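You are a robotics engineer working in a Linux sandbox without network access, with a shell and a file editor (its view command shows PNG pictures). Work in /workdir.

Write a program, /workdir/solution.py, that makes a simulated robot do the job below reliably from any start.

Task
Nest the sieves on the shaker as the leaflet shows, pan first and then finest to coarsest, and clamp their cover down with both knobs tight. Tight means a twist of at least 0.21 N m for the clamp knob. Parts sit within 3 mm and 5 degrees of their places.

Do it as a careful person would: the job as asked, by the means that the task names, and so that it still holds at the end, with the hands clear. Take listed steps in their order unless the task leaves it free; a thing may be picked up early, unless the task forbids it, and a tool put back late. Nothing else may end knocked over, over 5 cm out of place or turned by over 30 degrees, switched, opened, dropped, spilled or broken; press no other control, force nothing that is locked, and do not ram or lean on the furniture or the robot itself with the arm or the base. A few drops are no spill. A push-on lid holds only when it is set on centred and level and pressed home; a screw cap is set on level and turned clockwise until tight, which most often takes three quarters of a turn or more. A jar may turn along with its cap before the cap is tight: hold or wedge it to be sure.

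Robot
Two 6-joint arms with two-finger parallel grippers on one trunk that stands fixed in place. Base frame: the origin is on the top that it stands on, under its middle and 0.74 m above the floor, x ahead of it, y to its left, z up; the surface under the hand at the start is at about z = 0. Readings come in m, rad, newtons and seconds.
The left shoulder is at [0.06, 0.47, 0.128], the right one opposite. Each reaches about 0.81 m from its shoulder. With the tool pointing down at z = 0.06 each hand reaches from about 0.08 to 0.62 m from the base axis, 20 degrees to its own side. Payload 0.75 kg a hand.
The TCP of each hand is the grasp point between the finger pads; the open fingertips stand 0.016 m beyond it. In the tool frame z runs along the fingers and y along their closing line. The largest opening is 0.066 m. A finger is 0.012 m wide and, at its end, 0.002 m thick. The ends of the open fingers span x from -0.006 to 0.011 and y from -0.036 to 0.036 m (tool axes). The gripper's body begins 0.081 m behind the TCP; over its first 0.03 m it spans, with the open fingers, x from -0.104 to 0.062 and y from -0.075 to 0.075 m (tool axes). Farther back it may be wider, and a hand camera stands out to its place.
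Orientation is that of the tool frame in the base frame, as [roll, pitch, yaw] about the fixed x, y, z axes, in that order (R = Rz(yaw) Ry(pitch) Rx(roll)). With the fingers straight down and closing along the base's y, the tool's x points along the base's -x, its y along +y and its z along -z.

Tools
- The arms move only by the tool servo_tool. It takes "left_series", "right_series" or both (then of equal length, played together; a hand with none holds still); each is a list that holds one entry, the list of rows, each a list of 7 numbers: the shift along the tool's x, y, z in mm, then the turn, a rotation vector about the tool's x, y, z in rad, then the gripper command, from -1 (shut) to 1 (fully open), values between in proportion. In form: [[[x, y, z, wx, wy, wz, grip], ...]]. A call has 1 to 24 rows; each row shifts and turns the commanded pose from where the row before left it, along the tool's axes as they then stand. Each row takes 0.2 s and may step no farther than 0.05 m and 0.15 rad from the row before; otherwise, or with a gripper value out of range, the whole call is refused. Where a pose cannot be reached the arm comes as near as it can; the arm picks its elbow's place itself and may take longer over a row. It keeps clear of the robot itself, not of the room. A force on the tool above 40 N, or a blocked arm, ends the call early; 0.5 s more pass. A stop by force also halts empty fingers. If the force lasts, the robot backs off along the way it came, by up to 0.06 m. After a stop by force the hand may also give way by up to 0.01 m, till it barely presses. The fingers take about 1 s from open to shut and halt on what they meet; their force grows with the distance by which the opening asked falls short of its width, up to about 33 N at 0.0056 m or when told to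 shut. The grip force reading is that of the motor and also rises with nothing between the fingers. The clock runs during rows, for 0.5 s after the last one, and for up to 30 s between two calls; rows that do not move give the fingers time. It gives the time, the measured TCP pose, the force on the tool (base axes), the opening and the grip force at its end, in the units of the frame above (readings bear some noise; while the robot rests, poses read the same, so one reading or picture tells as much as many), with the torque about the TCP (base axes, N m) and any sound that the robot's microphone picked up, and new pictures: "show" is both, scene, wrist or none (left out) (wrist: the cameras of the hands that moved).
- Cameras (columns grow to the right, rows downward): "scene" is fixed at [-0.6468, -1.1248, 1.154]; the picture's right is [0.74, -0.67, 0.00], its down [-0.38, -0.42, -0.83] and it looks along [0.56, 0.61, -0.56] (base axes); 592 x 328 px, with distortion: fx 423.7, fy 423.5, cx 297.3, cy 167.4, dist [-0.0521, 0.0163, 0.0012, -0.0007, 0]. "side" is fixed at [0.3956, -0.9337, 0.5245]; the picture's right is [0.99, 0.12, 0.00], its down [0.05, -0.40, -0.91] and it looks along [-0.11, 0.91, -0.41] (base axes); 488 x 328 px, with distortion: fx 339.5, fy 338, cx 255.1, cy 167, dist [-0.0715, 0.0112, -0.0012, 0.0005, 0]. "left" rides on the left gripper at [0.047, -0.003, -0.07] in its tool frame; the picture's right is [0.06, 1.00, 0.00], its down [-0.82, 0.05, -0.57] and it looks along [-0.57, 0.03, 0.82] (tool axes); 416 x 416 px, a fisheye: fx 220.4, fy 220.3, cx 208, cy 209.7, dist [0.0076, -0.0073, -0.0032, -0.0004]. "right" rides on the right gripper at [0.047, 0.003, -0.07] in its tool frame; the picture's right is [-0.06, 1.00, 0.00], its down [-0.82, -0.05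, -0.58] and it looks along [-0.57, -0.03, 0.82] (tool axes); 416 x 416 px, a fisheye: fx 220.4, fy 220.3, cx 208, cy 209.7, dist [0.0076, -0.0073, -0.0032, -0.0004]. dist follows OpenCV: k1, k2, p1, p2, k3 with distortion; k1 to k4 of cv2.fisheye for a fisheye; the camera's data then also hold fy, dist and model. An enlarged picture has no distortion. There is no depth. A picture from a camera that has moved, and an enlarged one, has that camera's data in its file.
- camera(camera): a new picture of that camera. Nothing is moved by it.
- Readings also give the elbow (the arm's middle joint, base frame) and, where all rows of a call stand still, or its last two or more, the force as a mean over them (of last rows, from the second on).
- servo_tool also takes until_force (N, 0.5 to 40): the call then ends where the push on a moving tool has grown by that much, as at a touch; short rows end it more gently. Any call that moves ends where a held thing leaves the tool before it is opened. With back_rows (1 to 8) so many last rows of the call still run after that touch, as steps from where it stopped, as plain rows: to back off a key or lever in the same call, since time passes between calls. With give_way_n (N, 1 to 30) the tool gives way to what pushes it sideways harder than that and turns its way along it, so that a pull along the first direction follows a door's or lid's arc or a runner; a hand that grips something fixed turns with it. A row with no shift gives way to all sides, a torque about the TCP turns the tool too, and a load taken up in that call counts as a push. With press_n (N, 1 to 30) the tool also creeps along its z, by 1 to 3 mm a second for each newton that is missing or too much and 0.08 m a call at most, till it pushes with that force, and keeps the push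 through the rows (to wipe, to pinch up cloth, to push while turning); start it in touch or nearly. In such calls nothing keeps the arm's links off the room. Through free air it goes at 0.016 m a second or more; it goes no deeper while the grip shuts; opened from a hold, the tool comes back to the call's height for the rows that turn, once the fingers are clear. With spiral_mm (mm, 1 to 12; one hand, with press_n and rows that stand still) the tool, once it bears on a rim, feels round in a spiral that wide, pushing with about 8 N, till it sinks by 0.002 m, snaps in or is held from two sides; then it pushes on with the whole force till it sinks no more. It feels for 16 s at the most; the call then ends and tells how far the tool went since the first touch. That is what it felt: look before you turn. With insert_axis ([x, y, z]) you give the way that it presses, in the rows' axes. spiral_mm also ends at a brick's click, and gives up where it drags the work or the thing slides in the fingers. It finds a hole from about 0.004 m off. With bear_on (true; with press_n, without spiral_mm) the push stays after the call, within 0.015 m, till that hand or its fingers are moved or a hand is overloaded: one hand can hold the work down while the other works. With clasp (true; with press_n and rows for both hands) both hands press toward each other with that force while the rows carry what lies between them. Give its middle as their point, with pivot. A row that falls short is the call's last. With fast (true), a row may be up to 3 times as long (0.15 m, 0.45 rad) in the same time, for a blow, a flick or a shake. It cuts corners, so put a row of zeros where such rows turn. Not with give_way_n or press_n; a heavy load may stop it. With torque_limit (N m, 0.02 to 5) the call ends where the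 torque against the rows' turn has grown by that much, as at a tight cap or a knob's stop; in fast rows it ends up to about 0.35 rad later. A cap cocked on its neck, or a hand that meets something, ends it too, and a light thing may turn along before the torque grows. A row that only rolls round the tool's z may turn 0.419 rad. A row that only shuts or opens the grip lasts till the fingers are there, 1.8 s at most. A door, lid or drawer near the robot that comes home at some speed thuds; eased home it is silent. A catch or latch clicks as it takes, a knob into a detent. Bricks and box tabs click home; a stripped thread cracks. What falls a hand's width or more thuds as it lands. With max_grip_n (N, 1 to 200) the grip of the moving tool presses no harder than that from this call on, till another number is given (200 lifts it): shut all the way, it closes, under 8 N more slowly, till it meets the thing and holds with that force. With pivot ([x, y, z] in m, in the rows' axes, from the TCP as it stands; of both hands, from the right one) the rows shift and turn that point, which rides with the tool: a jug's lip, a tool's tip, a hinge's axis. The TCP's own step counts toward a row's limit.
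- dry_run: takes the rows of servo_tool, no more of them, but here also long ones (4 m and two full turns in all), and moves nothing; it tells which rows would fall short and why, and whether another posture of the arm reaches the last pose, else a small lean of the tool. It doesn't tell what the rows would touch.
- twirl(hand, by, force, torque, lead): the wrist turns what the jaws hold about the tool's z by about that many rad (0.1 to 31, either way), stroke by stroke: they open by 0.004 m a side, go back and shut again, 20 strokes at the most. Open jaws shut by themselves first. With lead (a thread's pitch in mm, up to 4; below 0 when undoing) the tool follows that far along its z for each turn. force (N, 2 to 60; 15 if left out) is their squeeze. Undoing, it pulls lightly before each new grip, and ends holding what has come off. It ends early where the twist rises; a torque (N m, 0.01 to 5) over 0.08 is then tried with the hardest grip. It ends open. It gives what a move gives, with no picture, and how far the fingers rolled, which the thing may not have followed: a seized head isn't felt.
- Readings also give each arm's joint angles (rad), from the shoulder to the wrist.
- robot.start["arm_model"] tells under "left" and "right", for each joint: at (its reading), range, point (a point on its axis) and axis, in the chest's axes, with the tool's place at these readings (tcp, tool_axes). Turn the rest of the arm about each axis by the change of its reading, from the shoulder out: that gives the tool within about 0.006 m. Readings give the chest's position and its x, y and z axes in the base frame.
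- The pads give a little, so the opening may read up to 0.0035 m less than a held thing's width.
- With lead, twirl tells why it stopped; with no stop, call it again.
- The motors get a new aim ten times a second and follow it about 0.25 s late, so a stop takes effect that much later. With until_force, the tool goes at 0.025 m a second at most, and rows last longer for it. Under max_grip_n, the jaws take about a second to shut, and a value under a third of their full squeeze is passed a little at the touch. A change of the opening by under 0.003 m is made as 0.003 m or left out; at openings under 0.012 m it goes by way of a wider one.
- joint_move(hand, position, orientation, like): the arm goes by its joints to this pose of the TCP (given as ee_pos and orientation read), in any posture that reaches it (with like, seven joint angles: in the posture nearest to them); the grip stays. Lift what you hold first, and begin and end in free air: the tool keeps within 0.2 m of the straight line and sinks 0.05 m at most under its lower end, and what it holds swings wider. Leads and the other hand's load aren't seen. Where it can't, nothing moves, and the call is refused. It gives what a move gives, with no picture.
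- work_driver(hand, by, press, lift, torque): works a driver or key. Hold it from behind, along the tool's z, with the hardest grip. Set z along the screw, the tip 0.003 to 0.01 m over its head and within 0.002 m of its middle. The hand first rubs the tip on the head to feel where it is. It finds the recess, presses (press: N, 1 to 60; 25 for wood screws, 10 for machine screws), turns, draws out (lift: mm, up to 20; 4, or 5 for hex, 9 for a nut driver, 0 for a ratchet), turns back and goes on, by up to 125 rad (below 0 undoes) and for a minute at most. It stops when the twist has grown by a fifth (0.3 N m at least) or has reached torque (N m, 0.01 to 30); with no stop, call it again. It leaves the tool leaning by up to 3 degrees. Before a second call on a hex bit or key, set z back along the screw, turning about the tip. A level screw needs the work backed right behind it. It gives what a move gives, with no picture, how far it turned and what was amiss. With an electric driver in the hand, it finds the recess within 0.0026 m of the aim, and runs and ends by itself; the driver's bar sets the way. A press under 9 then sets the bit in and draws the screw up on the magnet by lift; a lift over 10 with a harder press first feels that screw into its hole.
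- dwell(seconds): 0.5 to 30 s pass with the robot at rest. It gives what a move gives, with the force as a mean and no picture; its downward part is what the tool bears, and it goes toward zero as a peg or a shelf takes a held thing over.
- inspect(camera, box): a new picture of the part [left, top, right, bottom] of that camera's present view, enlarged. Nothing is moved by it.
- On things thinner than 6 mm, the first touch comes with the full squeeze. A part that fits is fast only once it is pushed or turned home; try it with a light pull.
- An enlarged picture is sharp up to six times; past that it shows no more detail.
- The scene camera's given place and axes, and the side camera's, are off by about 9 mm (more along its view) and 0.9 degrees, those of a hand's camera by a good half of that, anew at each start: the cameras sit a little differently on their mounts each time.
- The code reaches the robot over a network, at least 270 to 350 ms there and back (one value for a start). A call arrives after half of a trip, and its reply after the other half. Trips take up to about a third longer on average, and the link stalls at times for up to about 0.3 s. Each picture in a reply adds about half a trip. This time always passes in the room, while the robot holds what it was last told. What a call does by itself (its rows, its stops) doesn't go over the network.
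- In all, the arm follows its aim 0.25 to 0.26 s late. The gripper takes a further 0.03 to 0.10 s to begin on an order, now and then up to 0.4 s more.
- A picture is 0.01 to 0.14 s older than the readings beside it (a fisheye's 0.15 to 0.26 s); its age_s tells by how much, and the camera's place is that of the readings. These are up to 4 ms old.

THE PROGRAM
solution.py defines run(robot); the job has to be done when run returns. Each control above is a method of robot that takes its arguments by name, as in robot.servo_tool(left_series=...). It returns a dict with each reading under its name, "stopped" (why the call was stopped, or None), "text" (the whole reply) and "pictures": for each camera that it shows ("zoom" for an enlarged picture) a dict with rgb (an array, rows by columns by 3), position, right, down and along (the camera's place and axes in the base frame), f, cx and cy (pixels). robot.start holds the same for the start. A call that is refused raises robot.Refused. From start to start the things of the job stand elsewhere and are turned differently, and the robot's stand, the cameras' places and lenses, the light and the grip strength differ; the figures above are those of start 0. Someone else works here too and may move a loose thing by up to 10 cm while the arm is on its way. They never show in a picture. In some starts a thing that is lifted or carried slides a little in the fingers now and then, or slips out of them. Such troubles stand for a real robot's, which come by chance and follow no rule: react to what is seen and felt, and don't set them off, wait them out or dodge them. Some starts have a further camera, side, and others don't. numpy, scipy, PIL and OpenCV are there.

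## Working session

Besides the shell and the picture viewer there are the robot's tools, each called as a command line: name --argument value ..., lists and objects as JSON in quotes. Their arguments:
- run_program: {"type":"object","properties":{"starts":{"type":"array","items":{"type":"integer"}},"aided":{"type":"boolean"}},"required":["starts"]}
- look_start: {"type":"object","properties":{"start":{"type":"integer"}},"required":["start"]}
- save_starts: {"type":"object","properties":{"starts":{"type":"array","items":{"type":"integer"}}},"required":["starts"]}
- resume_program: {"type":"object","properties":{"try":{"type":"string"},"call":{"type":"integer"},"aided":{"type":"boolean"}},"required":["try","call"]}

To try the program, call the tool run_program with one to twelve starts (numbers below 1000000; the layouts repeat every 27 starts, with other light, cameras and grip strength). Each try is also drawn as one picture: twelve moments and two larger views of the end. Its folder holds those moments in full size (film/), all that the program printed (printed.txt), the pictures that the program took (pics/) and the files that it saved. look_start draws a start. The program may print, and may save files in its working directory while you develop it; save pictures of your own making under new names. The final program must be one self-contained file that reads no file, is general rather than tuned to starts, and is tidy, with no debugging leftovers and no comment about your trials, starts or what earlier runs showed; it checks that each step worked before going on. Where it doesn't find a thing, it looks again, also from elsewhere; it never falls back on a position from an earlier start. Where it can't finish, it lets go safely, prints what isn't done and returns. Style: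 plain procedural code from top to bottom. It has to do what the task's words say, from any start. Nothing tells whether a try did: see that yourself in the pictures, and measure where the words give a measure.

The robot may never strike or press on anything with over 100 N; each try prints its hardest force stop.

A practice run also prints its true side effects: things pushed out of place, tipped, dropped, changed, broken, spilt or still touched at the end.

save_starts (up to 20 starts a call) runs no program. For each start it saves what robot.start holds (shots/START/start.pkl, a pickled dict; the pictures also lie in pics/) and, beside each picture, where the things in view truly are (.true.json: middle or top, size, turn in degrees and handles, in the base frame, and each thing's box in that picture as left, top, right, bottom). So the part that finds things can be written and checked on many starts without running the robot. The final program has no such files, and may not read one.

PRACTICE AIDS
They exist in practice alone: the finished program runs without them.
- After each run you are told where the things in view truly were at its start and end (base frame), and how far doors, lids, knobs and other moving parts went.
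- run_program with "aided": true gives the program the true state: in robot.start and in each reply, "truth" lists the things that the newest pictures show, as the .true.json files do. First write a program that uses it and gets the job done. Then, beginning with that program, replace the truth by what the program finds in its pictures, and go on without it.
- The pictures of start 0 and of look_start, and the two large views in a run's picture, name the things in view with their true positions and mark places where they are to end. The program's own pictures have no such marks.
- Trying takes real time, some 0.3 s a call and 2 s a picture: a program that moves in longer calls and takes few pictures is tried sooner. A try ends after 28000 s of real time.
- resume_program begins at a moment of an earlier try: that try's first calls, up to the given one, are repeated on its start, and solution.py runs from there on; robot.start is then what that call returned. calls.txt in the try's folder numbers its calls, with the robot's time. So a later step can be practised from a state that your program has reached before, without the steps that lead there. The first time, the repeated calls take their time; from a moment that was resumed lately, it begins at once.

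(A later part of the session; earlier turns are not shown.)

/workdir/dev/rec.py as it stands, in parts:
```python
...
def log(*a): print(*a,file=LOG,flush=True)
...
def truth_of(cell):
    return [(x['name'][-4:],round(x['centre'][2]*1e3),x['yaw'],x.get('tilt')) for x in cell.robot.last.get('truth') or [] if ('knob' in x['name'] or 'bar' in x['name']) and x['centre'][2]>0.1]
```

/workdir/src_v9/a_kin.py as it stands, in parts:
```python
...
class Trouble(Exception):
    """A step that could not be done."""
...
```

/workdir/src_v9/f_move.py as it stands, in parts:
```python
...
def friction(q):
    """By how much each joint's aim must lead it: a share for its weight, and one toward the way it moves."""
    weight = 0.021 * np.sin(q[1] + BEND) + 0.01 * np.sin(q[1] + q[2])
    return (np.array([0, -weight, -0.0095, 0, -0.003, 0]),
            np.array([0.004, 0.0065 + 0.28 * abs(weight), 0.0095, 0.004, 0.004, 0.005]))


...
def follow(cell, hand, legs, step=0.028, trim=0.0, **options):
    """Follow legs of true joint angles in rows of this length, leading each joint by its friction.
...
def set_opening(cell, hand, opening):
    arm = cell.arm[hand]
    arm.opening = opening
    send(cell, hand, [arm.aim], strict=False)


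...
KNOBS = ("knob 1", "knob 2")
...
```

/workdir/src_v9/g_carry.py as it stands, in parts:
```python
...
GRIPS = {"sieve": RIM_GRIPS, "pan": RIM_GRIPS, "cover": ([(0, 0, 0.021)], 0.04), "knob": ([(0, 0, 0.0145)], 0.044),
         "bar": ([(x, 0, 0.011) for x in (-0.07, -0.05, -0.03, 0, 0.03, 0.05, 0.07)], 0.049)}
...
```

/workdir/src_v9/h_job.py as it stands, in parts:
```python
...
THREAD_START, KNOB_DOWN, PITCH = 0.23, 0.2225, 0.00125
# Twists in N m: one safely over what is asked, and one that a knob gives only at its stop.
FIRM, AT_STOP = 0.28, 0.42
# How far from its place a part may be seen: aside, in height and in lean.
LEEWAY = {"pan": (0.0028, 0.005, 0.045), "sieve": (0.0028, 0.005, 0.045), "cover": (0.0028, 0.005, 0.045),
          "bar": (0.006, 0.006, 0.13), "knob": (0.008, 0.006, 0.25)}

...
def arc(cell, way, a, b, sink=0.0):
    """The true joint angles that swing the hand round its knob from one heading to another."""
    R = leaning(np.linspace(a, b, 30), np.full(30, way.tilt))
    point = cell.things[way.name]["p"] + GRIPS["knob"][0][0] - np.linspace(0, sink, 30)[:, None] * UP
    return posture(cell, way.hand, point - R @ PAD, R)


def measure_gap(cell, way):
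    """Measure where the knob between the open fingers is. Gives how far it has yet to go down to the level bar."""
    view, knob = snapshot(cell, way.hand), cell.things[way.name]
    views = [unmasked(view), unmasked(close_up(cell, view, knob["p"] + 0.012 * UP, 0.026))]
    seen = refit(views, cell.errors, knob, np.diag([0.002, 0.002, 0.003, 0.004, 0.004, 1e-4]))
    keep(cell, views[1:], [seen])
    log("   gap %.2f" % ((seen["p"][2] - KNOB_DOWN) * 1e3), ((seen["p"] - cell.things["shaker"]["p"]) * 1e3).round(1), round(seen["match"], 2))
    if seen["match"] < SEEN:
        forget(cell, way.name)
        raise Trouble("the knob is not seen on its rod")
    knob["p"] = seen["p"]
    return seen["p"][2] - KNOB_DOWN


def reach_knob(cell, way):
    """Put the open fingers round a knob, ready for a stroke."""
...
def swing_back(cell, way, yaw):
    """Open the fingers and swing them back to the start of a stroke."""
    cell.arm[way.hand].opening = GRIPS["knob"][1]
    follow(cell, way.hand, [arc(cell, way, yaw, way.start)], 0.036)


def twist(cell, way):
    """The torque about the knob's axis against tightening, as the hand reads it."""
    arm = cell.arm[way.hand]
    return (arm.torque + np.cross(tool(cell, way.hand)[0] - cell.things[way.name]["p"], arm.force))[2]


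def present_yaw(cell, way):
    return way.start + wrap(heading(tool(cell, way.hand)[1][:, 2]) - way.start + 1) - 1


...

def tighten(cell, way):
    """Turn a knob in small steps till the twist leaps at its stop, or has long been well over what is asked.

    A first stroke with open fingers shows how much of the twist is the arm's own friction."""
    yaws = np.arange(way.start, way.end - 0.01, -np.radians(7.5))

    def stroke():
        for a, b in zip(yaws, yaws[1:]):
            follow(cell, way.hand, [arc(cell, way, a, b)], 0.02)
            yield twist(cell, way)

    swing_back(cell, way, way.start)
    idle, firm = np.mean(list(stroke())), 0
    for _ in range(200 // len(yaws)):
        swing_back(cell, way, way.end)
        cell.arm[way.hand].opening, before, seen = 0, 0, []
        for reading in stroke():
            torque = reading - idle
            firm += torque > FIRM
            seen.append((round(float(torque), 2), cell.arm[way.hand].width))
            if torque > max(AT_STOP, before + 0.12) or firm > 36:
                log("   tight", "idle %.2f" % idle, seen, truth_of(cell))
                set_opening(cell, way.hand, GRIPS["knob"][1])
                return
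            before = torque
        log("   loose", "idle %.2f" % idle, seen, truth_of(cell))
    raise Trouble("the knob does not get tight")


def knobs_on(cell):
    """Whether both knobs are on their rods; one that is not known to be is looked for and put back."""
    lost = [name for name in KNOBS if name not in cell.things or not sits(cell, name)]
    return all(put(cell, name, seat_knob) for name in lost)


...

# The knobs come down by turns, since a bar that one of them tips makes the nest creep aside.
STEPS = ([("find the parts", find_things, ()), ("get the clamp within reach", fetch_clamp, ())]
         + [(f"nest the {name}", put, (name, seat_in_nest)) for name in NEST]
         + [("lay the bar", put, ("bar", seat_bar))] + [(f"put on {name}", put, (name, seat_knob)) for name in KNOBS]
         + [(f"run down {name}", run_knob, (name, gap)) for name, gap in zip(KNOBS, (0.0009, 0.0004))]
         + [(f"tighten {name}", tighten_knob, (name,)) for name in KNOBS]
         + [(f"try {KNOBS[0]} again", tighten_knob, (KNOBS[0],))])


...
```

```bash
cd /workdir && for s in 105 80 55 59 60 61 62 63 64 65 70 71; do echo "== $s"; sed -n '/SAVED 12/,$p' runs/052_start$s/log.txt | python -c "
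import sys,re
o=''
for l in sys.stdin:
    l=l.strip()
    if l.startswith('wrench'): o+='\n'+re.sub(r'\(np.float64\([^)]*\), ','',l)+'\n   '
    elif l.startswith('gap'): o+=' [gap '+l.split()[1]+']'
    elif l.startswith('stroke'): o+=' s'+l.split()[2]+('' if 'True' in l else '!')
    elif l.startswith(('loose','tight')): o+='\n      '+l[:15]+' '+' '.join('%d'%(100*float(a))+('' if abs(float(b)-.0268)<.0004 else '(%.1f)'%(1e3*float(b))) for a,b in re.findall(r'\(([-\d.]+), ([\d.]+)\)',l))
print(o.split('\n',3)[3])
"; done
```

```text
== 105
wrench knob 1 'right') [40. 95.  5.] call 545
    [gap 1.08] s0.17 s0.21 [gap 0.43]
      loose idle 0.17 6 10 3 -1 -2 -1 -4 2 2 0 1 3
      loose idle 0.17 8 3 3 0 -1 -4 -2 2 0 0 7 4
      loose idle 0.17 -1 4 7 2 2 -5 -2 -1 -1 1 2 5
      loose idle 0.17 4 2 -3 3 0 -4 3 2 3 2 6 9
      loose idle 0.17 12 11 9 11 7 5 14 14 14 18 22 25
      tight idle 0.17 28 31 30 31 31 28 31 37 39 54 [gap -1.25]
wrench knob 2 'left') [  35.   25. -110.] call 654
    [gap 0.69] s-0.52! [gap 0.46]
      tight idle 0.16 9(28.1) 23 41 21 46 [gap 0.23]
wrench knob 1 'right') [40. 95.  5.] call 699
    [gap -1.11]
      tight idle 0.15 5(27.8) 19 44(26.1) [gap -1.20]
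== 80
wrench knob 1 'right') [40. 95.  5.] call 538
    [gap 1.01] s0.16 s0.11 [gap 0.36]
      loose idle 0.13 6 5 4 0 1 -4 -1 -5 -3 -4 5 1
      loose idle 0.13 8 3 6 3 3 -1 -4 1 1 -1 3 1
      loose idle 0.13 7 9 7 3 2 0 2 5 2 6 9 11
      loose idle 0.13 11 12 15 15 12 11 15 17 18 23 26 24
      tight idle 0.13 28 32 34 34 27 62 [gap -0.83]
wrench knob 2 'left') [  35.   25. -110.] call 630
    [gap 0.35]
      loose idle 0.12 35 31 30 37 36 36 34 31 36 36 38 42 42 46 49 49 56(27.4) 51(27.5)
      tight idle 0.12 55(27.8) [gap 0.06]
wrench knob 1 'right') [40. 95.  5.] call 682
    [gap -0.54]
      tight idle 0.13 55(27.7) [gap -0.81]
== 55
wrench knob 1 'right') [40. 95.  5.] call 519
    [gap 1.04] s0.20 s0.22 [gap 0.23]
      loose idle 0.12 17 14 10 7 1 -2 -5 -2 9 0 9 7
      loose idle 0.12 16 23 13 9 4 3 -1 2 7 6 12 14
      loose idle 0.12 16 14 10 12 9 -3 -3 2 5 7 10 12
      loose idle 0.12 19 22 19 16 9 2 4 7 14 15 22 22
      loose idle 0.12 28 23 24 26 20 22 19 23 31 32 34 38
      tight idle 0.12 45 [gap -1.27]
wrench knob 2 'left') [  35.   25. -110.] call 619
    [gap 0.47]
      loose idle 0.19 32 38 37 35 37 34 34 28 28 27 34 37 40 49 52 54 56 60
      tight idle 0.19 61(27.7) [gap -0.24]
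wrench knob 1 'right') [40. 95.  5.] call 671
    [gap -1.02]
      tight idle 0.13 47 [gap -1.04]
== 59
wrench knob 1 'right') [40. 95.  5.] call 520
    [gap 0.52] s0.16 [gap 0.78] s0.17 s0.20 [gap 0.03]
      loose idle 0.16 8 7 4 4 1 -5 1 0 2 -1 3 9
      loose idle 0.16 12 13 13 6 4 0 2 10 8 11 10 17
      loose idle 0.16 18 20 18 17 15 12 18 21 22 25 28 32
      tight idle 0.16 33 35 35 41 35 68(27.4) [gap -1.11]
wrench knob 2 'left') [  35.   25. -110.] call 605
    [gap 0.29]
      loose idle 0.18 30 36 31 33 33 31 33 28 24 27 33 33 39 47 52 52 53 55
      tight idle 0.18 54(27.4) [gap 0.11]
wrench knob 1 'right') [40. 95.  5.] call 657
    [gap -0.97]
      tight idle 0.15 56(28.3) [gap -1.05]
== 60
wrench knob 1 'right') [40. 95.  5.] call 554
    [gap 0.95] s0.25 s0.21 [gap 0.29]
      loose idle 0.14 5 3 0 -1 -4 -5 -2 0 6 5 3 10
      loose idle 0.14 8 2 4 -5 -3 -3 -3 2 -1 5 8 11
      loose idle 0.14 4 4 -1 -1 -4 -5 -1 6 4 7 5 6
      loose idle 0.14 7 5 1 2 3 -4 4 6 11 16 10 21
      loose idle 0.14 13 12 13 15 14 14 20 19 25 28 28 30
      tight idle 0.14 31 30 35 33 31 45(27.3) [gap -1.23]
wrench knob 2 'left') [  35.   25. -110.] call 659
    [gap 0.34]
      loose idle 0.17 27(28.9) 28(28.9) 28(28.9) 28(28.9) 27(28.9) 31(28.9) 28(28.9) 17(28.9) -1(28.1) -4(27.3) 31 32 37 44 43 42 52 48
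      tight idle 0.17 45 [gap 0.02]
wrench knob 1 'right') [40. 95.  5.] call 711
    [gap -1.34]
      tight idle 0.14 47(28.1) [gap -1.02]
== 61
wrench knob 1 'right') [ 35. 115. -20.] call 513
    [gap 0.27]
      loose idle 0.18 3 5 5 3 0 1 1 -2 -1 3 4 5 10 12 8 13 18 19
      loose idle 0.18 9 6 11 15 12 15 15 15 14 21 24 22 26 34 33 40 37 43
      tight idle 0.18 68(27.4) [gap -0.69]
wrench knob 2 'left') [  40.   20. -115.] call 584
    [gap 0.07]
      tight idle 0.16 49 [gap 0.11]
wrench knob 1 'right') [ 35. 115. -20.] call 617
    [gap -0.36]
      tight idle 0.17 72(27.4) [gap -0.65]
== 62
wrench knob 1 'right') [ 35. 115. -20.] call 497
    [gap 0.91] s0.40 [gap 0.16]
      loose idle 0.18 15 19 19 20 11 10 16 11 7 7 8 20 16 21 20 34 32 32
      tight idle 0.18 30 31 32 34 30 73 [gap -0.24]
wrench knob 2 'left') [ 35.   0. -90.] call 560
    [gap 0.16]
      loose idle 0.15 41 41 37 38 39 40 40 47 45 53 56 57
      tight idle 0.15 59 [gap -0.17]
wrench knob 1 'right') [ 35. 115. -20.] call 600
    [gap -0.15]
      tight idle 0.17 80(28.1) [gap -0.32]
== 63
wrench knob 1 'left') [ 45. 355. 265.] call 548
    [gap 0.87] s0.15 s0.21 [gap 0.47] s0.17 [gap -0.14]
      loose idle 0.14 6 7 12 3 3 -1 5 3 7 7 12 9
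      loose idle 0.14 18 18 16 18 13 14 12 18 20 23 21 28
      tight idle 0.14 32 34 32 33 34 26 45(27.7) [gap -0.60]
wrench knob 2 'left') [  30.   30. -105.] call 620
    [gap 0.33]
      loose idle 0.14 19 9 10 11 15 10 12 13 14 8 11 10 14 13 21 13 10 14
      tight idle 0.14 23 21 22 22 25 28 22 24 21 24 24 30 28 32 35 33 46(27.7) [gap -0.21]
wrench knob 1 'left') [ 45. 355. 265.] call 687
    [gap -0.79]
      tight idle 0.15 49(28.1) [gap -0.74]
== 64
wrench knob 1 'right') [40. 95.  5.] call 500
    [gap 1.14] s0.23 s0.20 s0.20 [gap -0.25]
      loose idle 0.16 12 13 7 4 3 2 2 2 5 8 9 10
      loose idle 0.16 13 12 12 10 4 2 0 4 6 9 10 14
      loose idle 0.16 15 12 19 13 11 10 11 18 22 20 31 28
      loose idle 0.16 40 38 38 35 34 27 31 34 39 46 47 51
      tight idle 0.16 81(27.4) [gap -1.06]
wrench knob 2 'left') [  35.   25. -110.] call 589
    [gap 0.81] s0.52 [gap 0.30]
      tight idle 0.14 37 39 37 39 73(27.5) [gap 0.18]
wrench knob 1 'right') [40. 95.  5.] call 632
    [gap -1.11]
      tight idle 0.14 77(27.4) [gap -1.19]
== 65
wrench knob 1 'right') [40. 95.  5.] call 519
    [gap 1.12] s0.21 s0.23 s0.21 [gap 0.22]
      loose idle 0.13 9 10 2 4 -6 2 6 10 11 11 13 15
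      loose idle 0.13 8 9 7 11 7 7 6 9 14 16 19 20
      tight idle 0.13 17 16 16 16 16 16 17 21 26 28 32 57(27.6) [gap -0.86]
wrench knob 2 'left') [  35.   25. -110.] call 593
    [gap 0.18]
      tight idle 0.19 49 [gap 0.06]
wrench knob 1 'right') [40. 95.  5.] call 626
    [gap -0.84]
      tight idle 0.13 49(28.5) [gap -0.86]
== 70
wrench knob 1 'right') [40. 95.  5.] call 572
    [gap 0.62] s0.27 [gap 0.31]
      loose idle 0.15 17 16 10 12 8 2 8 14 15 18 11 16
      loose idle 0.15 20 17 18 14 12 4 18 20 19 20 26 31
      tight idle 0.15 31 67 [gap -0.22]
wrench knob 2 'left') [  35.   25. -110.] call 632
    [gap -0.03]
      loose idle 0.18 39 36 39 38 49 44 44 43 45 43 50 47 50 54 51(27.6) 48(28.3) 3(27.6) -1
      tight idle 0.18 -8(27.4) 56 [gap -0.24]
wrench knob 1 'right') [40. 95.  5.] call 685
    [gap -0.09]
      tight idle 0.15 1(27.4) 65 [gap -0.25]
== 71
wrench knob 1 'left') [ 45. 355. 265.] call 561
    [gap 0.61] s0.28 [gap 0.69] s0.34 [gap 0.29]
      loose idle 0.16 28 32 32 32 23 20 26 32 38 35 43 47
      tight idle 0.16 19 70(27.4) [gap -0.04]
wrench knob 2 'left') [  30.   30. -105.] call 613
    [gap 0.53]
      loose idle 0.16 23 7 7 17 15 14 17 7 4 16 13 19 21 19 21 22 17 22
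wrench knob 2 'left') [  30.   30. -105.] call 671
    [gap -0.10]
      tight idle 0.13 35 43 40 67(27.5) [gap -0.37]
wrench knob 1 'left') [ 45. 355. 265.] call 706
    [gap 0.14]
      tight idle 0.16 23(28.7) 8(28.0) 18 48 [gap -0.11]
```

```bash
cd /workdir && cat > dev/tw.py <<'E'
import sys,re
for d in sys.argv[1:]:
    t=open(d+'/log.txt').read()
    t=t[t.find('wrench'):]
    o=''
    for l in t.split('\n'):
        l=l.strip()
        if l.startswith('wrench'): o+='\n'+re.sub(r'\(np.float64\([^)]*\), ','',l)+'  '
        elif l.startswith('gap'): o+=' ['+l.split()[1]+']'
        elif l.startswith('stroke'): o+=' %d'%(100*float(l.split()[2]))+('' if 'True' in l else '!')
        elif l.startswith(('loose','tight')): o+='\n      '+l[:15]+' '+' '.join('%d'%(100*float(a))+('' if abs(float(b)-.0268)<.0004 else '(%.1f)'%(1e3*float(b))) for a,b in re.findall(r'\(([-\d.]+), ([\d.]+)\)',l))
    print('==',d,o)
E
python dev/tw.py runs/043_start{49,50,53,54,56,57,58,66,67,68,69}; python dev/tw.py runs/051* | cut -c1-400
```

```text
== runs/043_start49 
wrench knob 1 'right') [40. 95.  5.] call 403   [6.76] 23 18 20 21 20 20 23 19 19 [3.92] 18 23 15 23 21 20 21 18 21 [1.18]
wrench knob 2 'left') [  35.   25. -110.] call 454   [8.07] 23 20 25 28 26 26 [5.25] 22 21 27 27 27 21 [2.54] 28 26 28 30 31 [0.23]
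wrench knob 2 'left') [  35.   25. -110.] call 507   [0.17]
      loose idle 0.16 20 16 19 15 20 20 11 8 9 7 10 14 18 22 18 24 25 27
      tight idle 0.16 27 26 21 25 22 25 20 17 11 57 [-0.47]
wrench knob 1 'right') [40. 95.  5.] call 567   [0.90]
      loose idle 0.16 8 8 9 1 1 1 3 1 6 1 4 8
      loose idle 0.16 5 9 6 2 5 -1 5 2 2 7 9 5
      loose idle 0.16 10 7 8 4 5 4 2 4 4 5 4 9
      loose idle 0.16 11 13 7 9 10 7 1 8 4 9 9 5
      loose idle 0.16 10 10 12 12 4 11 8 10 13 11 9 13
      tight idle 0.16 18 12 14 14 10 12 14 16 15 17 17 56 [-1.02]
wrench knob 2 'left') [  35.   25. -110.] call 670   [-0.63]
      tight idle 0.18 22(27.3) 37(26.4) 63(26.4) [-0.49]
== runs/043_start50 
wrench knob 1 'right') [40. 95.  5.] call 401   [7.34] 23 16 22 23 24 17 22 15 18 [4.38] 18 21 19 16 19 16 15 18 20 [1.61] 19 [1.05]
wrench knob 2 'left') [  35.   25. -110.] call 458   [7.98] 16 22 23 19 28 24 [5.19] 21 24 15 19 26 24 [2.29] 22 24 20 30 30 [-0.07]
wrench knob 2 'left') [  35.   25. -110.] call 511   [0.03]
      loose idle 0.16 12 15 11 12 11 11 4 4 6 4 8 15 16 22 18 23 21 21
      tight idle 0.16 18 23 19 21 13 21 15 12 8 17 38 34(28.1) 23(28.9) 26(28.9) 26(28.4) 14 57 [-0.35]
wrench knob 1 'right') [40. 95.  5.] call 578   [1.21]
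      loose idle 0.15 7 10 5 6 -1 1 4 3 10 13 5 14
      loose idle 0.15 10 5 6 5 3 1 3 3 7 9 14 16
      loose idle 0.15 11 7 9 6 9 3 6 10 12 13 16 21
      loose idle 0.15 20 12 12 8 5 8 9 12 17 17 25 22
      loose idle 0.15 21 20 17 11 13 13 15 16 21 21 27 27
      tight idle 0.15 75(27.5) [-0.43]
wrench knob 2 'left') [  35.   25. -110.] call 670   [-0.69]
      tight idle 0.17 51(28.9) [-0.50]
== runs/043_start53 
wrench knob 1 'right') [40. 95.  5.] call 449   [6.98] 17 10 18 19 12 16 12 17 18 [4.04] 19 14 13 19 15 15 12 14 15 [1.20]
wrench knob 2 'left') [  35.   25. -110.] call 500   [8.16] 20 21 13 10 17 13 [5.44] 16 17 14 18 10 14 [2.48] 14 17 14 16 23 [0.23]
wrench knob 2 'left') [  35.   25. -110.] call 553   [0.13]
      loose idle 0.12 3 4 3 10 5 5 3 7 3 3 2 5 -1 3 5 7 13 12
      loose idle 0.12 22 7 9 12 9 8 5 4 8 3 4 2 9 41 40(27.4) 9 -2(26.0) 16(25.3)
      tight idle 0.12 15 42 54 [-0.34]
wrench knob 1 'right') [40. 95.  5.] call 625   [1.53]
      loose idle 0.14 9 6 8 5 4 -3 0 -2 4 5 3 6
      loose idle 0.14 9 11 12 7 2 0 -3 3 2 7 12 13
      loose idle 0.14 7 10 11 7 9 4 5 5 6 8 8 8
      loose idle 0.14 13 8 14 12 10 6 4 7 13 14 15 16
      loose idle 0.14 15 9 10 11 8 9 10 11 6 16 15 18
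      loose idle 0.14 20 20 23 21 19 17 15 21 20 21 24 22
      tight idle 0.14 22 26 67(27.6) [-0.56]
wrench knob 2 'left') [  35.   25. -110.] call 732   [-0.43]
      tight idle 0.12 22 47 [-0.34]
== runs/043_start54 
wrench knob 1 'right') [45. 95.  5.] call 416   [6.12] 13 21 19 15 19 15 13 20 16 [3.64] 16 14 8 20 24 14 13 13 [1.24]
wrench knob 2 'left') [  35.   25. -110.] call 465   [7.39] 18 20 22 18 17 20 [4.78] 23 22 23 18 21 21 [1.97] 24 20 21 23 [0.05]
wrench knob 2 'left') [  35.   25. -110.] call 516   [0.06]
      loose idle 0.16 6 6 8 5 1 1 1 0 0 0 2 5 10 6 11 10 12 15
      loose idle 0.16 14 15 13 19 17 18 19 18 11 16 15 23 22 26 32 33 39 38
      tight idle 0.16 37 42 74(27.7) [-1.16]
wrench knob 1 'right') [45. 95.  5.] call 588   [0.75]
      loose idle 0.13 9 2 5 6 2 -2 -3 1 3 6 7 13
      loose idle 0.13 9 12 7 -1 -3 -2 0 5 -2 3 10 7
      loose idle 0.13 9 9 11 9 13 2 4 5 5 10 9 14
      loose idle 0.13 17 14 9 15 10 7 5 10 14 12 14 15
      loose idle 0.13 11 19 12 18 11 6 12 17 13 17 20 27
      loose idle 0.13 25 22 24 18 14 19 18 17 24 21 24 30
      loose idle 0.13 33 32 30 33 32 24 31 33 25 41 44 37(27.4)
      tight idle 0.13 14(28.0) 21 32(25.8) 49(25.5) [-1.00]
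wrench knob 2 'left') [  35.   25. -110.] call 709   [-1.10]
      tight idle 0.16 62 [-0.90]
== runs/043_start56 
wrench knob 1 'right') [40. 95.  5.] call 399   [7.58] 12 19 13 15 13 15 17 19 15 [4.66] 21 22 16 23 22 20 18 21 17 [2.09] 17 16 16 [1.00]
wrench knob 2 'left') [  35.   25. -110.] call 460   [7.80] 16 16 19 19 16 25 [5.00] 14 24 19 21 24 22 [2.11] 19 20 21 23 [0.13]
wrench knob 2 'left') [  35.   25. -110.] call 511   [0.04]
      loose idle 0.15 11 11 7 9 11 13 11 10 7 5 12 14 19 23 24 27 30 28
      tight idle 0.15 31 30 36 32 36 36 30 31 32 80 [-0.34]
wrench knob 1 'right') [40. 95.  5.] call 571   [0.79]
      loose idle 0.16 11 12 8 7 8 8 8 10 9 11 13 15
      loose idle 0.16 13 16 14 11 13 14 8 12 15 16 13 21
      loose idle 0.16 23 22 21 22 21 20 21 24 23 25 33 31
      tight idle 0.16 32 28 53(27.3) [-0.11]
wrench knob 2 'left') [  35.   25. -110.] call 639   [-0.53]
      tight idle 0.15 28(28.8) 12(28.2) 16 76 [-0.40]
== runs/043_start57 
wrench knob 1 'left') [ 45. 355. 265.] call 426   [7.57] 24 25 28 23 23 23 28 27 23 [4.79] 27 27 23 26 28 27 24 31 23 [1.93] 24 30 [1.64] 30 [1.43] 26 [0.87]
wrench knob 2 'left') [  30.   30. -105.] call 496   [7.57] 28 28 26 30 30 32 [4.88] 25 30 28 28 31 28 [1.86] 28 30 30 32 [0.03]
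wrench knob 2 'left') [  30.   30. -105.] call 546   [-0.03]
      loose idle 0.17 12 10 12 14 13 8 6 6 4 2 8 13 16 21 19 26 26 34
      tight idle 0.17 28 34 28 28 28 34 31 28 31 26 32 39 39 43 55(27.3) [-0.66]
wrench knob 1 'left') [ 45. 355. 265.] call 611   [0.65]
      loose idle 0.19 30 23 21 20 12 7 12 15 22 24 28 30
      loose idle 0.19 34 32 28 17 23 15 19 30 33 37 38 39
      tight idle 0.19 48 [0.21]
wrench knob 2 'left') [  30.   30. -105.] call 663   [-0.82]
      tight idle 0.17 28 44 [-0.65]
== runs/043_start58 
wrench knob 1 'left') [ 45. 355. 265.] call 415   [7.49] 23 17 20 17 21 23 13 14 19 [4.33] 16 19 11 18 17 18 17 16 12 [1.65] 19 [1.30]
wrench knob 2 'left') [  30.   30. -105.] call 471   [7.49] 18 20 16 18 14 19 [4.64] 16 17 12 14 14 14 [1.87] 16 22 17 21 [-0.09]
wrench knob 2 'left') [  30.   30. -105.] call 521   [-0.16]
      loose idle 0.13 11 11 7 9 6 10 7 4 4 3 -2 4 -1 5 4 8 9 9
      loose idle 0.13 18 16 14 10 10 8 9 8 5 7 8 8 11 7 14 15 13 21
      tight idle 0.13 26 28 23 19 23 19 21 19 68 [-1.60]
wrench knob 1 'left') [ 45. 355. 265.] call 599   [1.40]
      loose idle 0.15 9 9 8 5 4 -3 1 2 0 4 3 5
      loose idle 0.15 8 5 7 5 5 6 0 6 1 1 4 2
      loose idle 0.15 10 10 8 2 5 9 -3 3 6 3 6 6
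      loose idle 0.15 13 10 12 13 11 8 10 6 7 9 13 12
      loose idle 0.15 18 15 16 18 16 13 12 12 16 18 19 16
      tight idle 0.15 36 15 22(26.0) 21(25.7) 45(25.7) [-0.14]
wrench knob 2 'left') [  30.   30. -105.] call 694   [-1.21]
      tight idle 0.13 21(28.3) 24 67 [-1.25]
== runs/043_start66 
wrench knob 1 'right') [ 35. 100.  10.] call 381   [7.16] 14 17 19 16 16 21 21 24 22 [4.32] 23 25 22 22 21 23 22 23 21 [1.43] 25 [1.32]
wrench knob 2 'left') [  30.   20. -115.] call 438   [7.97] 17 14 16 18 18 13 [5.11] 16 14 16 17 20 19 [2.33] 20 13 17 19 16 [0.42] 30 [-0.21]
wrench knob 2 'left') [  30.   20. -115.] call 497   [-0.31]
      tight idle 0.12 24 26 28 24 23 18 20 18 11 14 17 56(27.3) [-0.61]
wrench knob 1 'right') [ 35. 100.  10.] call 540   [1.16]
      loose idle 0.18 10 7 10 3 1 1 0 5 11 11 12 15
      loose idle 0.18 16 11 9 9 4 1 2 4 7 12 11 15
      loose idle 0.18 10 12 11 6 4 2 8 7 12 11 15 16
      loose idle 0.18 17 18 14 9 10 10 10 13 11 16 19 20
      tight idle 0.18 18 20 19 17 16 14 12 18 20 19 73(27.3) [-0.55]
wrench knob 2 'left') [  30.   20. -115.] call 629   [-0.63]
      tight idle 0.12 63(28.2) [-0.76]
== runs/043_start67 
wrench knob 1 'right') [ 30. 120. -15.] call 444   [7.06] 19 13 19 16 17 12 [4.59] 17 15 16 13 19 13 [1.68] 20 [1.31]
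wrench knob 2 'left') [ 30. 335. 245.] call 489   [7.91] 19 15 17 18 12 13 13 19 16 [5.02] 17 14 15 18 16 12 18 15 17 [2.07] 18 17 19 14 16 13 21 [0.05]
wrench knob 2 'left') [ 30. 335. 245.] call 558   [0.38]
      loose idle 0.12 11 4 12 4 3 1 2 7 7 5 9 9
      loose idle 0.12 18 11 9 10 8 8 9 9 19 13 15 17
      tight idle 0.12 19 15 16 13 19 11 12 17 10 61 [-0.75]
wrench knob 1 'right') [ 30. 120. -15.] call 619   [1.09]
      loose idle 0.14 3 14 11 9 5 8 8 9 6 5 6 3 7 12 12 14 14 15
      loose idle 0.14 16 13 11 11 14 14 11 12 9 5 6 10 11 13 17 15 18 15
      tight idle 0.14 19 20 21 19 20 18 14 22 11 13 17 16 21 21 26 28 27 52(28.0) [-0.01]
wrench knob 2 'left') [ 30. 335. 245.] call 707   [-0.67]
      tight idle 0.12 28(28.8) 19(28.3) 11 56 [-0.87]
== runs/043_start68 
wrench knob 1 'right') [40. 95.  5.] call 462   [6.93] 20 25 21 27 22 23 22 20 22 [4.09] 22 22 21 21 20 18 26 20 23 [1.30]
wrench knob 2 'left') [  35.   25. -110.] call 513   [8.05] 25 18 17 18 16 15 [5.27] 16 18 14 15 15 18 [2.59] 20 21 17 18 19 28 [-0.36]
wrench knob 2 'left') [  35.   25. -110.] call 568   [-0.62]
      tight idle 0.16 12 15 20 15 18 13 15 11 11 12 11 16 12 66 [-0.59]
wrench knob 1 'right') [40. 95.  5.] call 613   [1.25]
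      loose idle 0.16 7 10 9 7 8 3 -1 7 8 10 11 10
      loose idle 0.16 10 8 5 5 6 1 2 2 7 12 11 10
      loose idle 0.16 9 10 7 9 2 3 5 2 4 7 6 13
      loose idle 0.16 9 16 11 12 9 6 5 7 12 12 16 15
      loose idle 0.16 12 17 14 15 6 12 13 14 17 21 20 21
      tight idle 0.16 24 23 20 19 19 12 15 24 20 21 25 75 [-0.65]
wrench knob 2 'left') [  35.   25. -110.] call 716   [-0.81]
      tight idle 0.15 7(27.6) 67 [-0.69]
== runs/043_start69 
wrench knob 1 'right') [ 35. 115. -20.] call 389   [7.26] 15 13 21 18 18 20 [4.48] 16 17 16 21 14 16 [1.73] 19 [1.15]
wrench knob 2 'left') [  35.   15. -120.] call 433   [7.19] 25 24 28 22 22 30 [4.53] 21 22 24 27 28 26 [1.59] 28 25 28 [0.46] 22 [-0.02]
wrench knob 2 'left') [  35.   15. -120.] call 488   [-0.11]
      loose idle 0.17 10 8 8 7 6 4 5 -3 -2 4 9 10 12 10 16 19 20 24
      tight idle 0.17 19 24 20 22 20 15 15 20 17 19 26 27 28 32 50(27.4) [-0.93]
wrench knob 1 'right') [ 35. 115. -20.] call 553   [1.14]
      loose idle 0.17 8 9 10 11 9 10 9 7 6 6 9 9 15 16 18 14 12 16
      loose idle 0.17 20 11 19 15 14 13 14 7 12 12 9 18 21 14 20 19 27 18
      loose idle 0.17 24 19 20 23 23 24 25 20 25 25 28 32 30 32 36 40 38 42
      tight idle 0.17 39 43 55(27.8) [-0.13]
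wrench knob 2 'left') [  35.   15. -120.] call 645   [-0.99]
      tight idle 0.18 2(27.8) 47 [-0.95]
== runs/051_start53 
wrench knob 1 'right') [40. 95.  5.] call 1   [7.09] 20 15 17 16 13 18 14 19 12 [3.95] 21 14 17 14 18 12 [2.13] [2.15]
```

```bash
cd /workdir && cat dev/x8.py; cut -c1-260 runs/051_start53/log.txt | tail -60; ls runs | tail -30; cut -c1-240 runs/050_start53/log.txt | tail -50
```

```text
ORDER=(0,1)
def brief(robot):
    t=robot.last['truth'];return ' '.join('%s%d/%d/%d'%(x['name'].split()[-1][0],round(x['centre'][2]*1e3),x['yaw'],x['tilt']) for x in t if 'clamp' in x['name'] or 'cover' in x['name'])
def drive(cell,name,first=True):
    robot=cell.robot
    way=wrench(cell,name);reach_knob(cell,way)
    if first: run_down(cell,way,0.002)
    measure_gap(cell,way);robot.camera(camera='scene');arm=cell.arm[way.hand]
    yaws=np.arange(way.start,way.end-0.01,-np.radians(15));stops=0
    for _ in range(24):
        swing_back(cell,way,present_yaw(cell,way));arm.opening=0;out=[];b0=brief(robot)
        for a,b in zip(yaws,yaws[1:]):
            follow(cell,way.hand,[arc(cell,way,a,b)],0.02);t=twist(cell,way)-0.13
            out.append('%.2f'%t)
            if t>0.6: break
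        log('@',name,*out,brief(robot));stops+=brief(robot)==b0 or t>0.6
        set_opening(cell,way.hand,GRIPS['knob'][1]);cell.things[name]['p']=cell.things[name]['p']-UP*PITCH*(way.start-way.end)/6.28*(stops==0)
        if stops>1: break
    swing_back(cell,way,present_yaw(cell,way));measure_gap(cell,way);rise(cell,way.hand,0.025)
def run(robot):
    robot=Rec(robot);cell=restore('../043_start53/cell_11.pkl',robot);note(cell,robot.dwell(seconds=0.5));cell.n0=0
    for k in ORDER: drive(cell,KNOBS[k])
    drive(cell,KNOBS[ORDER[0]],False)
    stand_clear(cell)
wrench knob 1 (np.float64(0.15498883272251332), 'right') [40. 95.  5.] call 1
      k 1 call 7 [(' knob', [0.435, 0.12, 0.241], 0)] 
   gap 7.09 [ -0.  -79.1 229.6] 0.82
      stroke True 0.20 0.0268 [(' bar', 217, -90.0, 0), ('knob', 241, 161.0, 0), ('knob', 241, -150.0, 0)]
      stroke True 0.15 0.0268 [(' bar', 217, -90.0, 0), ('knob', 240, 71.0, 0), ('knob', 241, -150.0, 0)]
      stroke True 0.17 0.0268 [(' bar', 217, -90.0, 0), ('knob', 240, -19.0, 0), ('knob', 241, -150.0, 0)]
      stroke True 0.16 0.0268 [(' bar', 217, -90.0, 0), ('knob', 240, -108.0, 0), ('knob', 241, -150.0, 0)]
      stroke True 0.13 0.0268 [(' bar', 217, -90.0, 0), ('knob', 239, 161.0, 0), ('knob', 241, -150.0, 0)]
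      stroke True 0.18 0.0268 [(' bar', 217, -90.0, 0), ('knob', 239, 72.0, 0), ('knob', 241, -150.0, 0)]
      stroke True 0.14 0.0268 [(' bar', 217, -90.0, 0), ('knob', 239, -19.0, 0), ('knob', 241, -150.0, 0)]
      stroke True 0.19 0.0268 [(' bar', 217, -90.0, 0), ('knob', 238, -108.0, 0), ('knob', 241, -150.0, 0)]
      stroke True 0.12 0.0268 [(' bar', 217, -90.0, 0), ('knob', 238, 161.0, 0), ('knob', 241, -150.0, 0)]
      k 2 call 29 [(' knob', [0.435, 0.12, 0.241], 0)] 
   gap 3.95 [ -0.4 -79.1 226.4] 0.81
      stroke True 0.21 0.0268 [(' bar', 217, -90.0, 0), ('knob', 238, 71.0, 0), ('knob', 241, -150.0, 0)]
      stroke True 0.14 0.0268 [(' bar', 217, -90.0, 0), ('knob', 237, -18.0, 0), ('knob', 241, -150.0, 0)]
      stroke True 0.17 0.0268 [(' bar', 217, -90.0, 0), ('knob', 237, -109.0, 0), ('knob', 241, -150.0, 0)]
      stroke True 0.14 0.0268 [(' bar', 217, -90.0, 0), ('knob', 237, 162.0, 0), ('knob', 241, -150.0, 0)]
      stroke True 0.18 0.0268 [(' bar', 217, -90.0, 0), ('knob', 236, 71.0, 0), ('knob', 241, -150.0, 0)]
      stroke True 0.12 0.0268 [(' bar', 217, -90.0, 0), ('knob', 236, -19.0, 0), ('knob', 241, -150.0, 0)]
      k 3 call 45 [(' knob', [0.435, 0.12, 0.241], 0)] 
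   gap 2.13 [ -0.4 -79.3 224.6] 0.82
      k 4 call 48 [(' knob', [0.435, 0.12, 0.241], 0)] 
   gap 2.15 [ -0.4 -79.3 224.7] 0.82
@ knob 1 0.04 0.00 -0.05 -0.00 0.06 0.08 c217/-170/0 b217/-90/0 k236/-109/0 k241/-150/0
@ knob 1 -0.00 0.00 0.00 0.02 0.04 0.00 c217/-170/0 b217/-90/0 k236/161/0 k241/-150/0
@ knob 1 0.07 0.06 -0.02 -0.02 0.01 0.05 c217/-170/0 b217/-90/0 k235/72/0 k241/-150/0
@ knob 1 0.08 0.01 -0.03 0.02 0.04 0.02 c217/-170/0 b217/-90/0 k235/-17/0 k241/-150/0
@ knob 1 0.04 0.00 -0.04 0.02 0.01 0.06 c217/-170/0 b217/-90/0 k235/-108/0 k241/-150/0
@ knob 1 0.02 0.03 0.02 0.02 0.04 0.05 c217/-170/0 b217/-90/0 k234/163/0 k241/-150/0
@ knob 1 0.09 0.04 -0.01 -0.00 0.03 0.07 c217/-170/0 b217/-90/0 k234/73/0 k241/-150/0
@ knob 1 0.04 -0.00 -0.04 0.03 0.05 0.10 c217/-170/0 b217/-90/0 k234/-17/0 k241/-150/0
@ knob 1 0.01 0.03 -0.03 0.04 0.01 0.05 c217/-170/0 b217/-90/0 k233/-107/0 k241/-150/0
@ knob 1 0.08 0.04 0.01 0.01 0.07 0.11 c217/-170/0 b218/-90/1 k233/163/0 k241/-150/0
@ knob 1 0.11 0.06 0.02 0.04 0.04 0.08 c217/-170/0 b218/-90/2 k233/72/0 k241/-150/0
@ knob 1 0.02 0.03 -0.03 0.01 0.07 0.07 c217/-170/0 b219/-90/3 k232/-17/0 k241/-150/0
@ knob 1 0.10 0.03 0.00 -0.01 0.08 0.12 c217/-170/0 b220/-90/3 k232/-107/0 k241/-150/0
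@ knob 1 0.06 0.03 0.00 0.06 0.04 0.10 c217/-170/0 b220/-90/4 k232/163/0 k243/-150/4
@ knob 1 0.04 -0.01 0.01 0.04 0.06 0.11 c217/-170/0 b221/-90/5 k231/73/0 k244/-150/5
@ knob 1 0.03 0.03 0.03 0.02 0.02 0.13 c217/-170/0 b222/-90/6 k231/-17/0 k246/-150/6
@ knob 1 0.07 0.05 0.05 0.05 0.13 0.16 c217/-170/0 b222/-90/6 k231/-107/0 k247/-150/6
@ knob 1 0.14 0.14 0.07 0.16 0.19 0.25 c216/-170/0 b222/-90/6 k231/163/0 k248/-150/6
@ knob 1 0.26 0.23 0.13 0.49 0.25 0.35 c216/-170/0 b222/-90/7 k230/117/0 k248/-150/7
@ knob 1 0.60 c216/-170/0 b222/-90/7 k230/117/0 k248/-150/7
call 207 stopped: stopped in row 4 (right hand): the held thing left the tool; the commanded pose is now the measured one
043_start53
043_start54
043_start56
043_start57
043_start58
043_start66
043_start67
043_start68
043_start69
043_start78
044_start53
045_start53
046_start53
047_start53
048_start53
049_start53
050_start53
051_start53
052_start105
052_start55
052_start59
052_start60
052_start61
052_start62
052_start63
052_start64
052_start65
052_start70
052_start71
052_start80
wrench knob 2 (np.float64(0.21779075496162523), 'left') [  35.   25. -110.] call 1
      k 1 call 6 [(' knob', [0.435, 0.12, 0.233], 0)] 
   gap 0.24 [  1.1  80.2 222.7] 0.7
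@ knob 2 0.54/27.0/-140/85 0.50/26.8/-140/78 0.48/26.8/-140/71 0.50/26.8/-140/64 0.53/26.8/-140/57 0.47/26.8/-140/50 0.47/27.0/-140/42 0.47/27.0/-140/35 0.40/27.0/-140/28 0.42/27.2/-140/21 0.51/27.2/-140/14 0.54/27.2/-140/7 0.40/27.7/-140/3
@ knob 2 0.64/26.8/-140/-1
@ knob 2 0.58/26.8/-140/-2 0.56/27.0/-140/-8 0.65/27.0/-140/-14
wrench knob 1 (np.float64(0.15498883272251332), 'right') [40. 95.  5.] call 37
      k 2 call 43 [(' knob', [0.435, 0.12, 0.233], 0)] 
   gap -0.46 [ -0.1 -79.  222. ] 0.8
@ knob 1 0.39/28.9/-140/-14 0.25/28.9/-140/-14 0.16/28.1/-140/-14 0.09/27.0/-140/-14 0.71/27.2/-140/-14
@ knob 1 0.46/28.9/-140/-14 0.29/28.9/-140/-14 0.15/28.1/-140/-14 0.17/27.0/-140/-14 0.68/27.2/-140/-14
wrench knob 2 (np.float64(0.21658981246600276), 'left') [  35.   25. -110.] call 60
      k 3 call 66 [(' knob', [0.435, 0.12, 0.233], 0)] 
   gap 0.08 [  1.   80.2 222.6] 0.68
@ knob 2 0.20/28.1/-140/-14 0.29/27.0/-140/-14 0.65/26.8/-140/-16
@ knob 2 0.29/28.3/-140/-16 0.12/27.4/-140/-16 0.64/26.8/-140/-17
```

```bash
cd /workdir && python dev/tw.py runs/049_start53 | cut -c1-300; grep -E "^   (tight|loose)" runs/049_start53/log.txt | sed -E 's/\[\([-0-9].*\)\] \[\(. bar/ [( bar/' | cut -c1-200; cat dev/x7.py; for r in 044 045 046 047 048; do echo == $r; cut -c1-200 runs/${r}_start53/log.txt | tail -5; done
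```

```text
== runs/049_start53 
wrench knob 1 'right') [40. 95.  5.] call 2   [7.28] 18 11 20 16 15 14 11 15 15 [4.37] 15 19 17 13 14 12 12 15 16 [1.37] 21 10 [0.72]
wrench knob 2 'left') [  35.   25. -110.] call 65   [8.12] 22 17 16 15 14 15 [5.33] 16 16 18 13 17 16 [2.63] 18 24 14 18 20 [0.07]
wrench knob 1 'right') [40. 95.  5.] call 122   [0.91] 22 20 [0.04]
      loose idle 0.14 7 6 6 5 7 4 3 3 6 10 9 10
      loose idle 0.14 12 14 16 6 8 8 12 12 14 16 23 21
      tight idle 0.14 22 22 23 23 69 [-0.73]
wrench knob 2 'left') [  35.   25. -110.] call 190   [0.35]
      tight idle 0.13 46 [0.30]
wrench knob 1 'right') [40. 95.  5.] call 225   [-0.55]
      tight idle 0.14 40(28.9) 17(28.9) 15(28.1) 8 68 [-0.75]
   loose idle 0.14  [( bar', 217, -90.0, 0), ('knob', 234, -17.0, 0), ('knob', 233, 91.0, 0)]
   loose idle 0.14  [( bar', 217, -90.0, 0), ('knob', 233, -107.0, 0), ('knob', 233, 91.0, 0)]
   tight idle 0.14  [( bar', 217, -90.0, 0), ('knob', 233, -140.0, 0), ('knob', 233, 91.0, 0)]
   tight idle 0.13  [( bar', 217, -90.0, 0), ('knob', 233, -140.0, 0), ('knob', 233, 85.0, 0)]
   tight idle 0.14  [( bar', 217, -90.0, 0), ('knob', 233, -140.0, 0), ('knob', 233, 85.0, 0)]
import glob,re
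def stack(cell):
    t=cell.robot.last.get('truth') or [];k=[x for x in t if 'knob' in x['name']]
    return ' '.join('%s(%+d,%+d,%d,t%d%s)'%(x['name'].split()[-1][0],round((x['centre'][0]-cell.mid[0])*1e3),round((x['centre'][1]-cell.mid[1])*1e3),round(x['centre'][2]*1e3),x['tilt'],',y%d'%x['yaw'] if 'clamp' in x['name'] else '') for x in t if 'leaf' not in x['name'])
_measure_gap=measure_gap
def measure_gap(cell,way):
    g=_measure_gap(cell,way);cell.robot.camera(camera='scene');log('@ gap',way.name,'%.2f'%(g*1e3),stack(cell));return g
def run(robot):
    S=os.getcwd().split('_start')[-1];d='../043_start'+S
    robot=Rec(robot);cell=restore(d+'/cell_11.pkl',robot);note(cell,robot.dwell(seconds=0.5));cell.n0=0
    cell.mid=np.mean([x['centre'] for x in robot.camera(camera='scene')['truth'] if 'knob' in x['name']],0)
    work(cell,12)
== 044
== 045
== 046
== 047
== 048
SAVED 16 call 773 clock 1550.9
@ later p(+0,-1,82,t0) s(-1,-1,104,t0) s(-1,-1,126,t0) s(-2,-1,148,t0) s(-2,-1,170,t0) s(-2,-2,191,t0) c(-3,-2,216,t0) b(-1,+1,216,t0,y-90) k(+0,-80,233,t0,y-123) k(+0,+80,232,t0,y-146)
@ later p(+0,-1,82,t0) s(-1,-1,104,t0) s(-1,-1,126,t0) s(-2,-1,148,t0) s(-2,-1,170,t0) s(-2,-2,191,t0) c(-3,-2,216,t0) b(-1,+1,216,t0,y-90) k(+0,-80,233,t0,y-123) k(+0,+80,232,t0,y-146)
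@ later p(+0,-1,82,t0) s(-1,-1,104,t0) s(-1,-1,126,t0) s(-2,-1,148,t0) s(-2,-1,170,t0) s(-2,-2,191,t0) c(-3,-2,216,t0) b(-1,+1,216,t0,y-90) k(+0,-80,233,t0,y-123) k(+0,+80,232,t0,y-146)
@ later p(+0,-1,82,t0) s(-1,-1,104,t0) s(-1,-1,126,t0) s(-2,-1,148,t0) s(-2,-1,170,t0) s(-2,-2,191,t0) c(-3,-2,216,t0) b(-1,+1,216,t0,y-90) k(+0,-80,233,t0,y-123) k(+0,+80,232,t0,y-146)cut: runs/044_start53/log.txt: No such file or directory
cut: runs/045_start53/log.txt: No such file or directory
cut: runs/046_start53/log.txt: No such file or directory
cut: runs/047_start53/log.txt: No such file or directory
```

```bash
cd /workdir && python - <<'E'
def sub(f,a,b):
    s=open(f).read();assert s.count(a)==1,(f,a,s.count(a));open(f,'w').write(s.replace(a,b))
f='src/h_job.py'
sub(f,'''    """Measure where the knob between the open fingers is. Gives how far it has yet to go down to the level bar."""
''','''    """Measure where the knob between the open fingers is. Gives how far it has yet to go down to the level bar.

    The first look, with the knob at the start of its thread, tells by how much the height reads wrong."""
''')
sub(f,'''    log("   gap %.2f" % ((seen["p"][2] - KNOB_DOWN) * 1e3), ((seen["p"] - cell.things["shaker"]["p"]) * 1e3).round(1), round(seen["match"], 2))
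''','')
sub(f,'''    knob["p"] = seen["p"]
    return seen["p"][2] - KNOB_DOWN
''','''    knob["p"] = seen["p"]
    knob.setdefault("misread", np.clip(seen["p"][2] - THREAD_START, -0.0012, 0.0008))
    log("   gap %.2f" % ((seen["p"][2] - knob["misread"] - KNOB_DOWN) * 1e3), ((seen["p"] - cell.things["shaker"]["p"]) * 1e3).round(1), round(seen["match"], 2))
    return seen["p"][2] - knob["misread"] - KNOB_DOWN
''')
s=open(f).read()
a=s.index('def tighten(cell, way):');b=s.index('def knobs_on(cell):')
s=s[:a]+'''def tighten(cell, way):
    """Turn a knob in small steps till the twist leaps at its stop, pries the fingers open, or has long been firm.

    A first stroke with open fingers shows how much of the twist is the arm's own friction."""
    arm, yaws = cell.arm[way.hand], np.arange(way.start, way.end - 0.01, -np.radians(7.5))

    def stroke():
        for a, b in zip(yaws, yaws[1:]):
            width = arm.width
            follow(cell, way.hand, [arc(cell, way, a, b)], 0.02)
            yield twist(cell, way), arm.width > width + 0.0003

    swing_back(cell, way, way.start)
    idle, firm, before = np.mean([reading for reading, _ in stroke()]), 0, AT_STOP
    for _ in range(200 // len(yaws)):
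        swing_back(cell, way, present_yaw(cell, way))
        arm.opening, seen = 0, []
        for reading, pried in stroke():
            torque = reading - idle
            firm += torque > FIRM
            seen.append((round(float(torque), 2), arm.width))
            if (torque > AT_STOP and (pried or torque > before + 0.12)) or firm > 48:
                log("   tight", "idle %.2f" % idle, seen, truth_of(cell))
                set_opening(cell, way.hand, GRIPS["knob"][1])
                return
            if arm.width < OFF_MIDDLE:
                break
            before = torque
        log("   loose", "idle %.2f" % idle, seen, truth_of(cell))
    raise Trouble("the knob does not get tight")


'''+s[b:]
open(f,'w').write(s)
sub(f,'''FIRM, AT_STOP = 0.28, 0.42
''','''FIRM, AT_STOP = 0.28, 0.42
# Fingers that close below this width are sliding off the knob's head.
OFF_MIDDLE = 0.026
''')
sub(f,'''# The knobs come down by turns, since a bar that one of them tips makes the nest creep aside.
''','''# One knob waits a little above the bar while the other is tightened. Any higher, the tipped bar makes the nest
# creep aside; any lower, it is loaded so hard that the fingers cannot turn it to its stop.
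''')
sub(f,'''         + [(f"run down {name}", run_knob, (name, gap)) for name, gap in zip(KNOBS, (0.0009, 0.0004))]
         + [(f"tighten {name}", tighten_knob, (name,)) for name in KNOBS]
         + [(f"try {KNOBS[0]} again", tighten_knob, (KNOBS[0],))])
''','''         + [(f"run down {KNOBS[0]}", run_knob, (KNOBS[0], 0.0012))]
         + [(f"tighten {name}", tighten_knob, (name,)) for name in KNOBS[::-1]]
         + [(f"try {KNOBS[1]} again", tighten_knob, (KNOBS[1],))])
''')
E
./b.sh x7; grep -n "def swing_back" -A5 src/h_job.py
```

```text
207:def swing_back(cell, way, yaw):
208-    """Open the fingers and swing them back to the start of a stroke."""
209-    cell.arm[way.hand].opening = GRIPS["knob"][1]
210-    follow(cell, way.hand, [arc(cell, way, yaw, way.start)], 0.036)
211-
212-
```

resume_program --try "043_start53" --call 449 --aided true

```text
start 53: the program ran to its end; ended at 1542 s after 319 calls; force stops 0; side effects: none; picture: runs/053_start53/film.png
truly, at the start (base frame, m): catch pan middle [0.519, -0.227, 0.015], turned 50.0 degrees; nesting sieve middle [0.26, 0.435, 0.015], turned 117.0 degrees; nesting sieve middle [0.369, -0.227, 0.015], turned -90.0 degrees; nesting sieve middle [0.454, 0.289, 0.015], turned 150.0 degrees; nesting sieve middle [0.18, -0.26, 0.015], turned -67.0 degrees; nesting sieve middle [0.272, 0.159, 0.015], turned -89.0 degrees; nest cover middle [0.445, 0.449, 0.015], turned -107.0 degrees; clamp bar middle [0.209, -0.005, 0.006], turned -62.0 degrees; clamp knob middle [0.167, -0.142, 0.011], turned -50.0 degrees; clamp knob middle [0.6, 0.017, 0.011], turned -126.0 degrees; leaflet middle [0.665, 0.4, 0.133], turned -88.0 degrees
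truly, at the end (base frame, m): catch pan middle [0.435, 0.039, 0.082], turned 98.0 degrees; nesting sieve middle [0.434, 0.039, 0.104], turned 16.0 degrees; nesting sieve middle [0.434, 0.039, 0.126], turned -43.0 degrees; nesting sieve middle [0.434, 0.04, 0.148], turned 112.0 degrees; nesting sieve middle [0.433, 0.039, 0.17], turned 166.0 degrees; nesting sieve middle [0.433, 0.039, 0.191], turned -69.0 degrees; nest cover middle [0.433, 0.039, 0.216], turned -170.0 degrees; clamp bar middle [0.434, 0.041, 0.216], turned -90.0 degrees; clamp knob middle [0.435, -0.04, 0.233], turned -123.0 degrees; clamp knob middle [0.435, 0.12, 0.232], turned -132.0 degrees; leaflet middle [0.665, 0.4, 0.133], turned -88.0 degrees
The nest is clamped and both knobs are tight.
```

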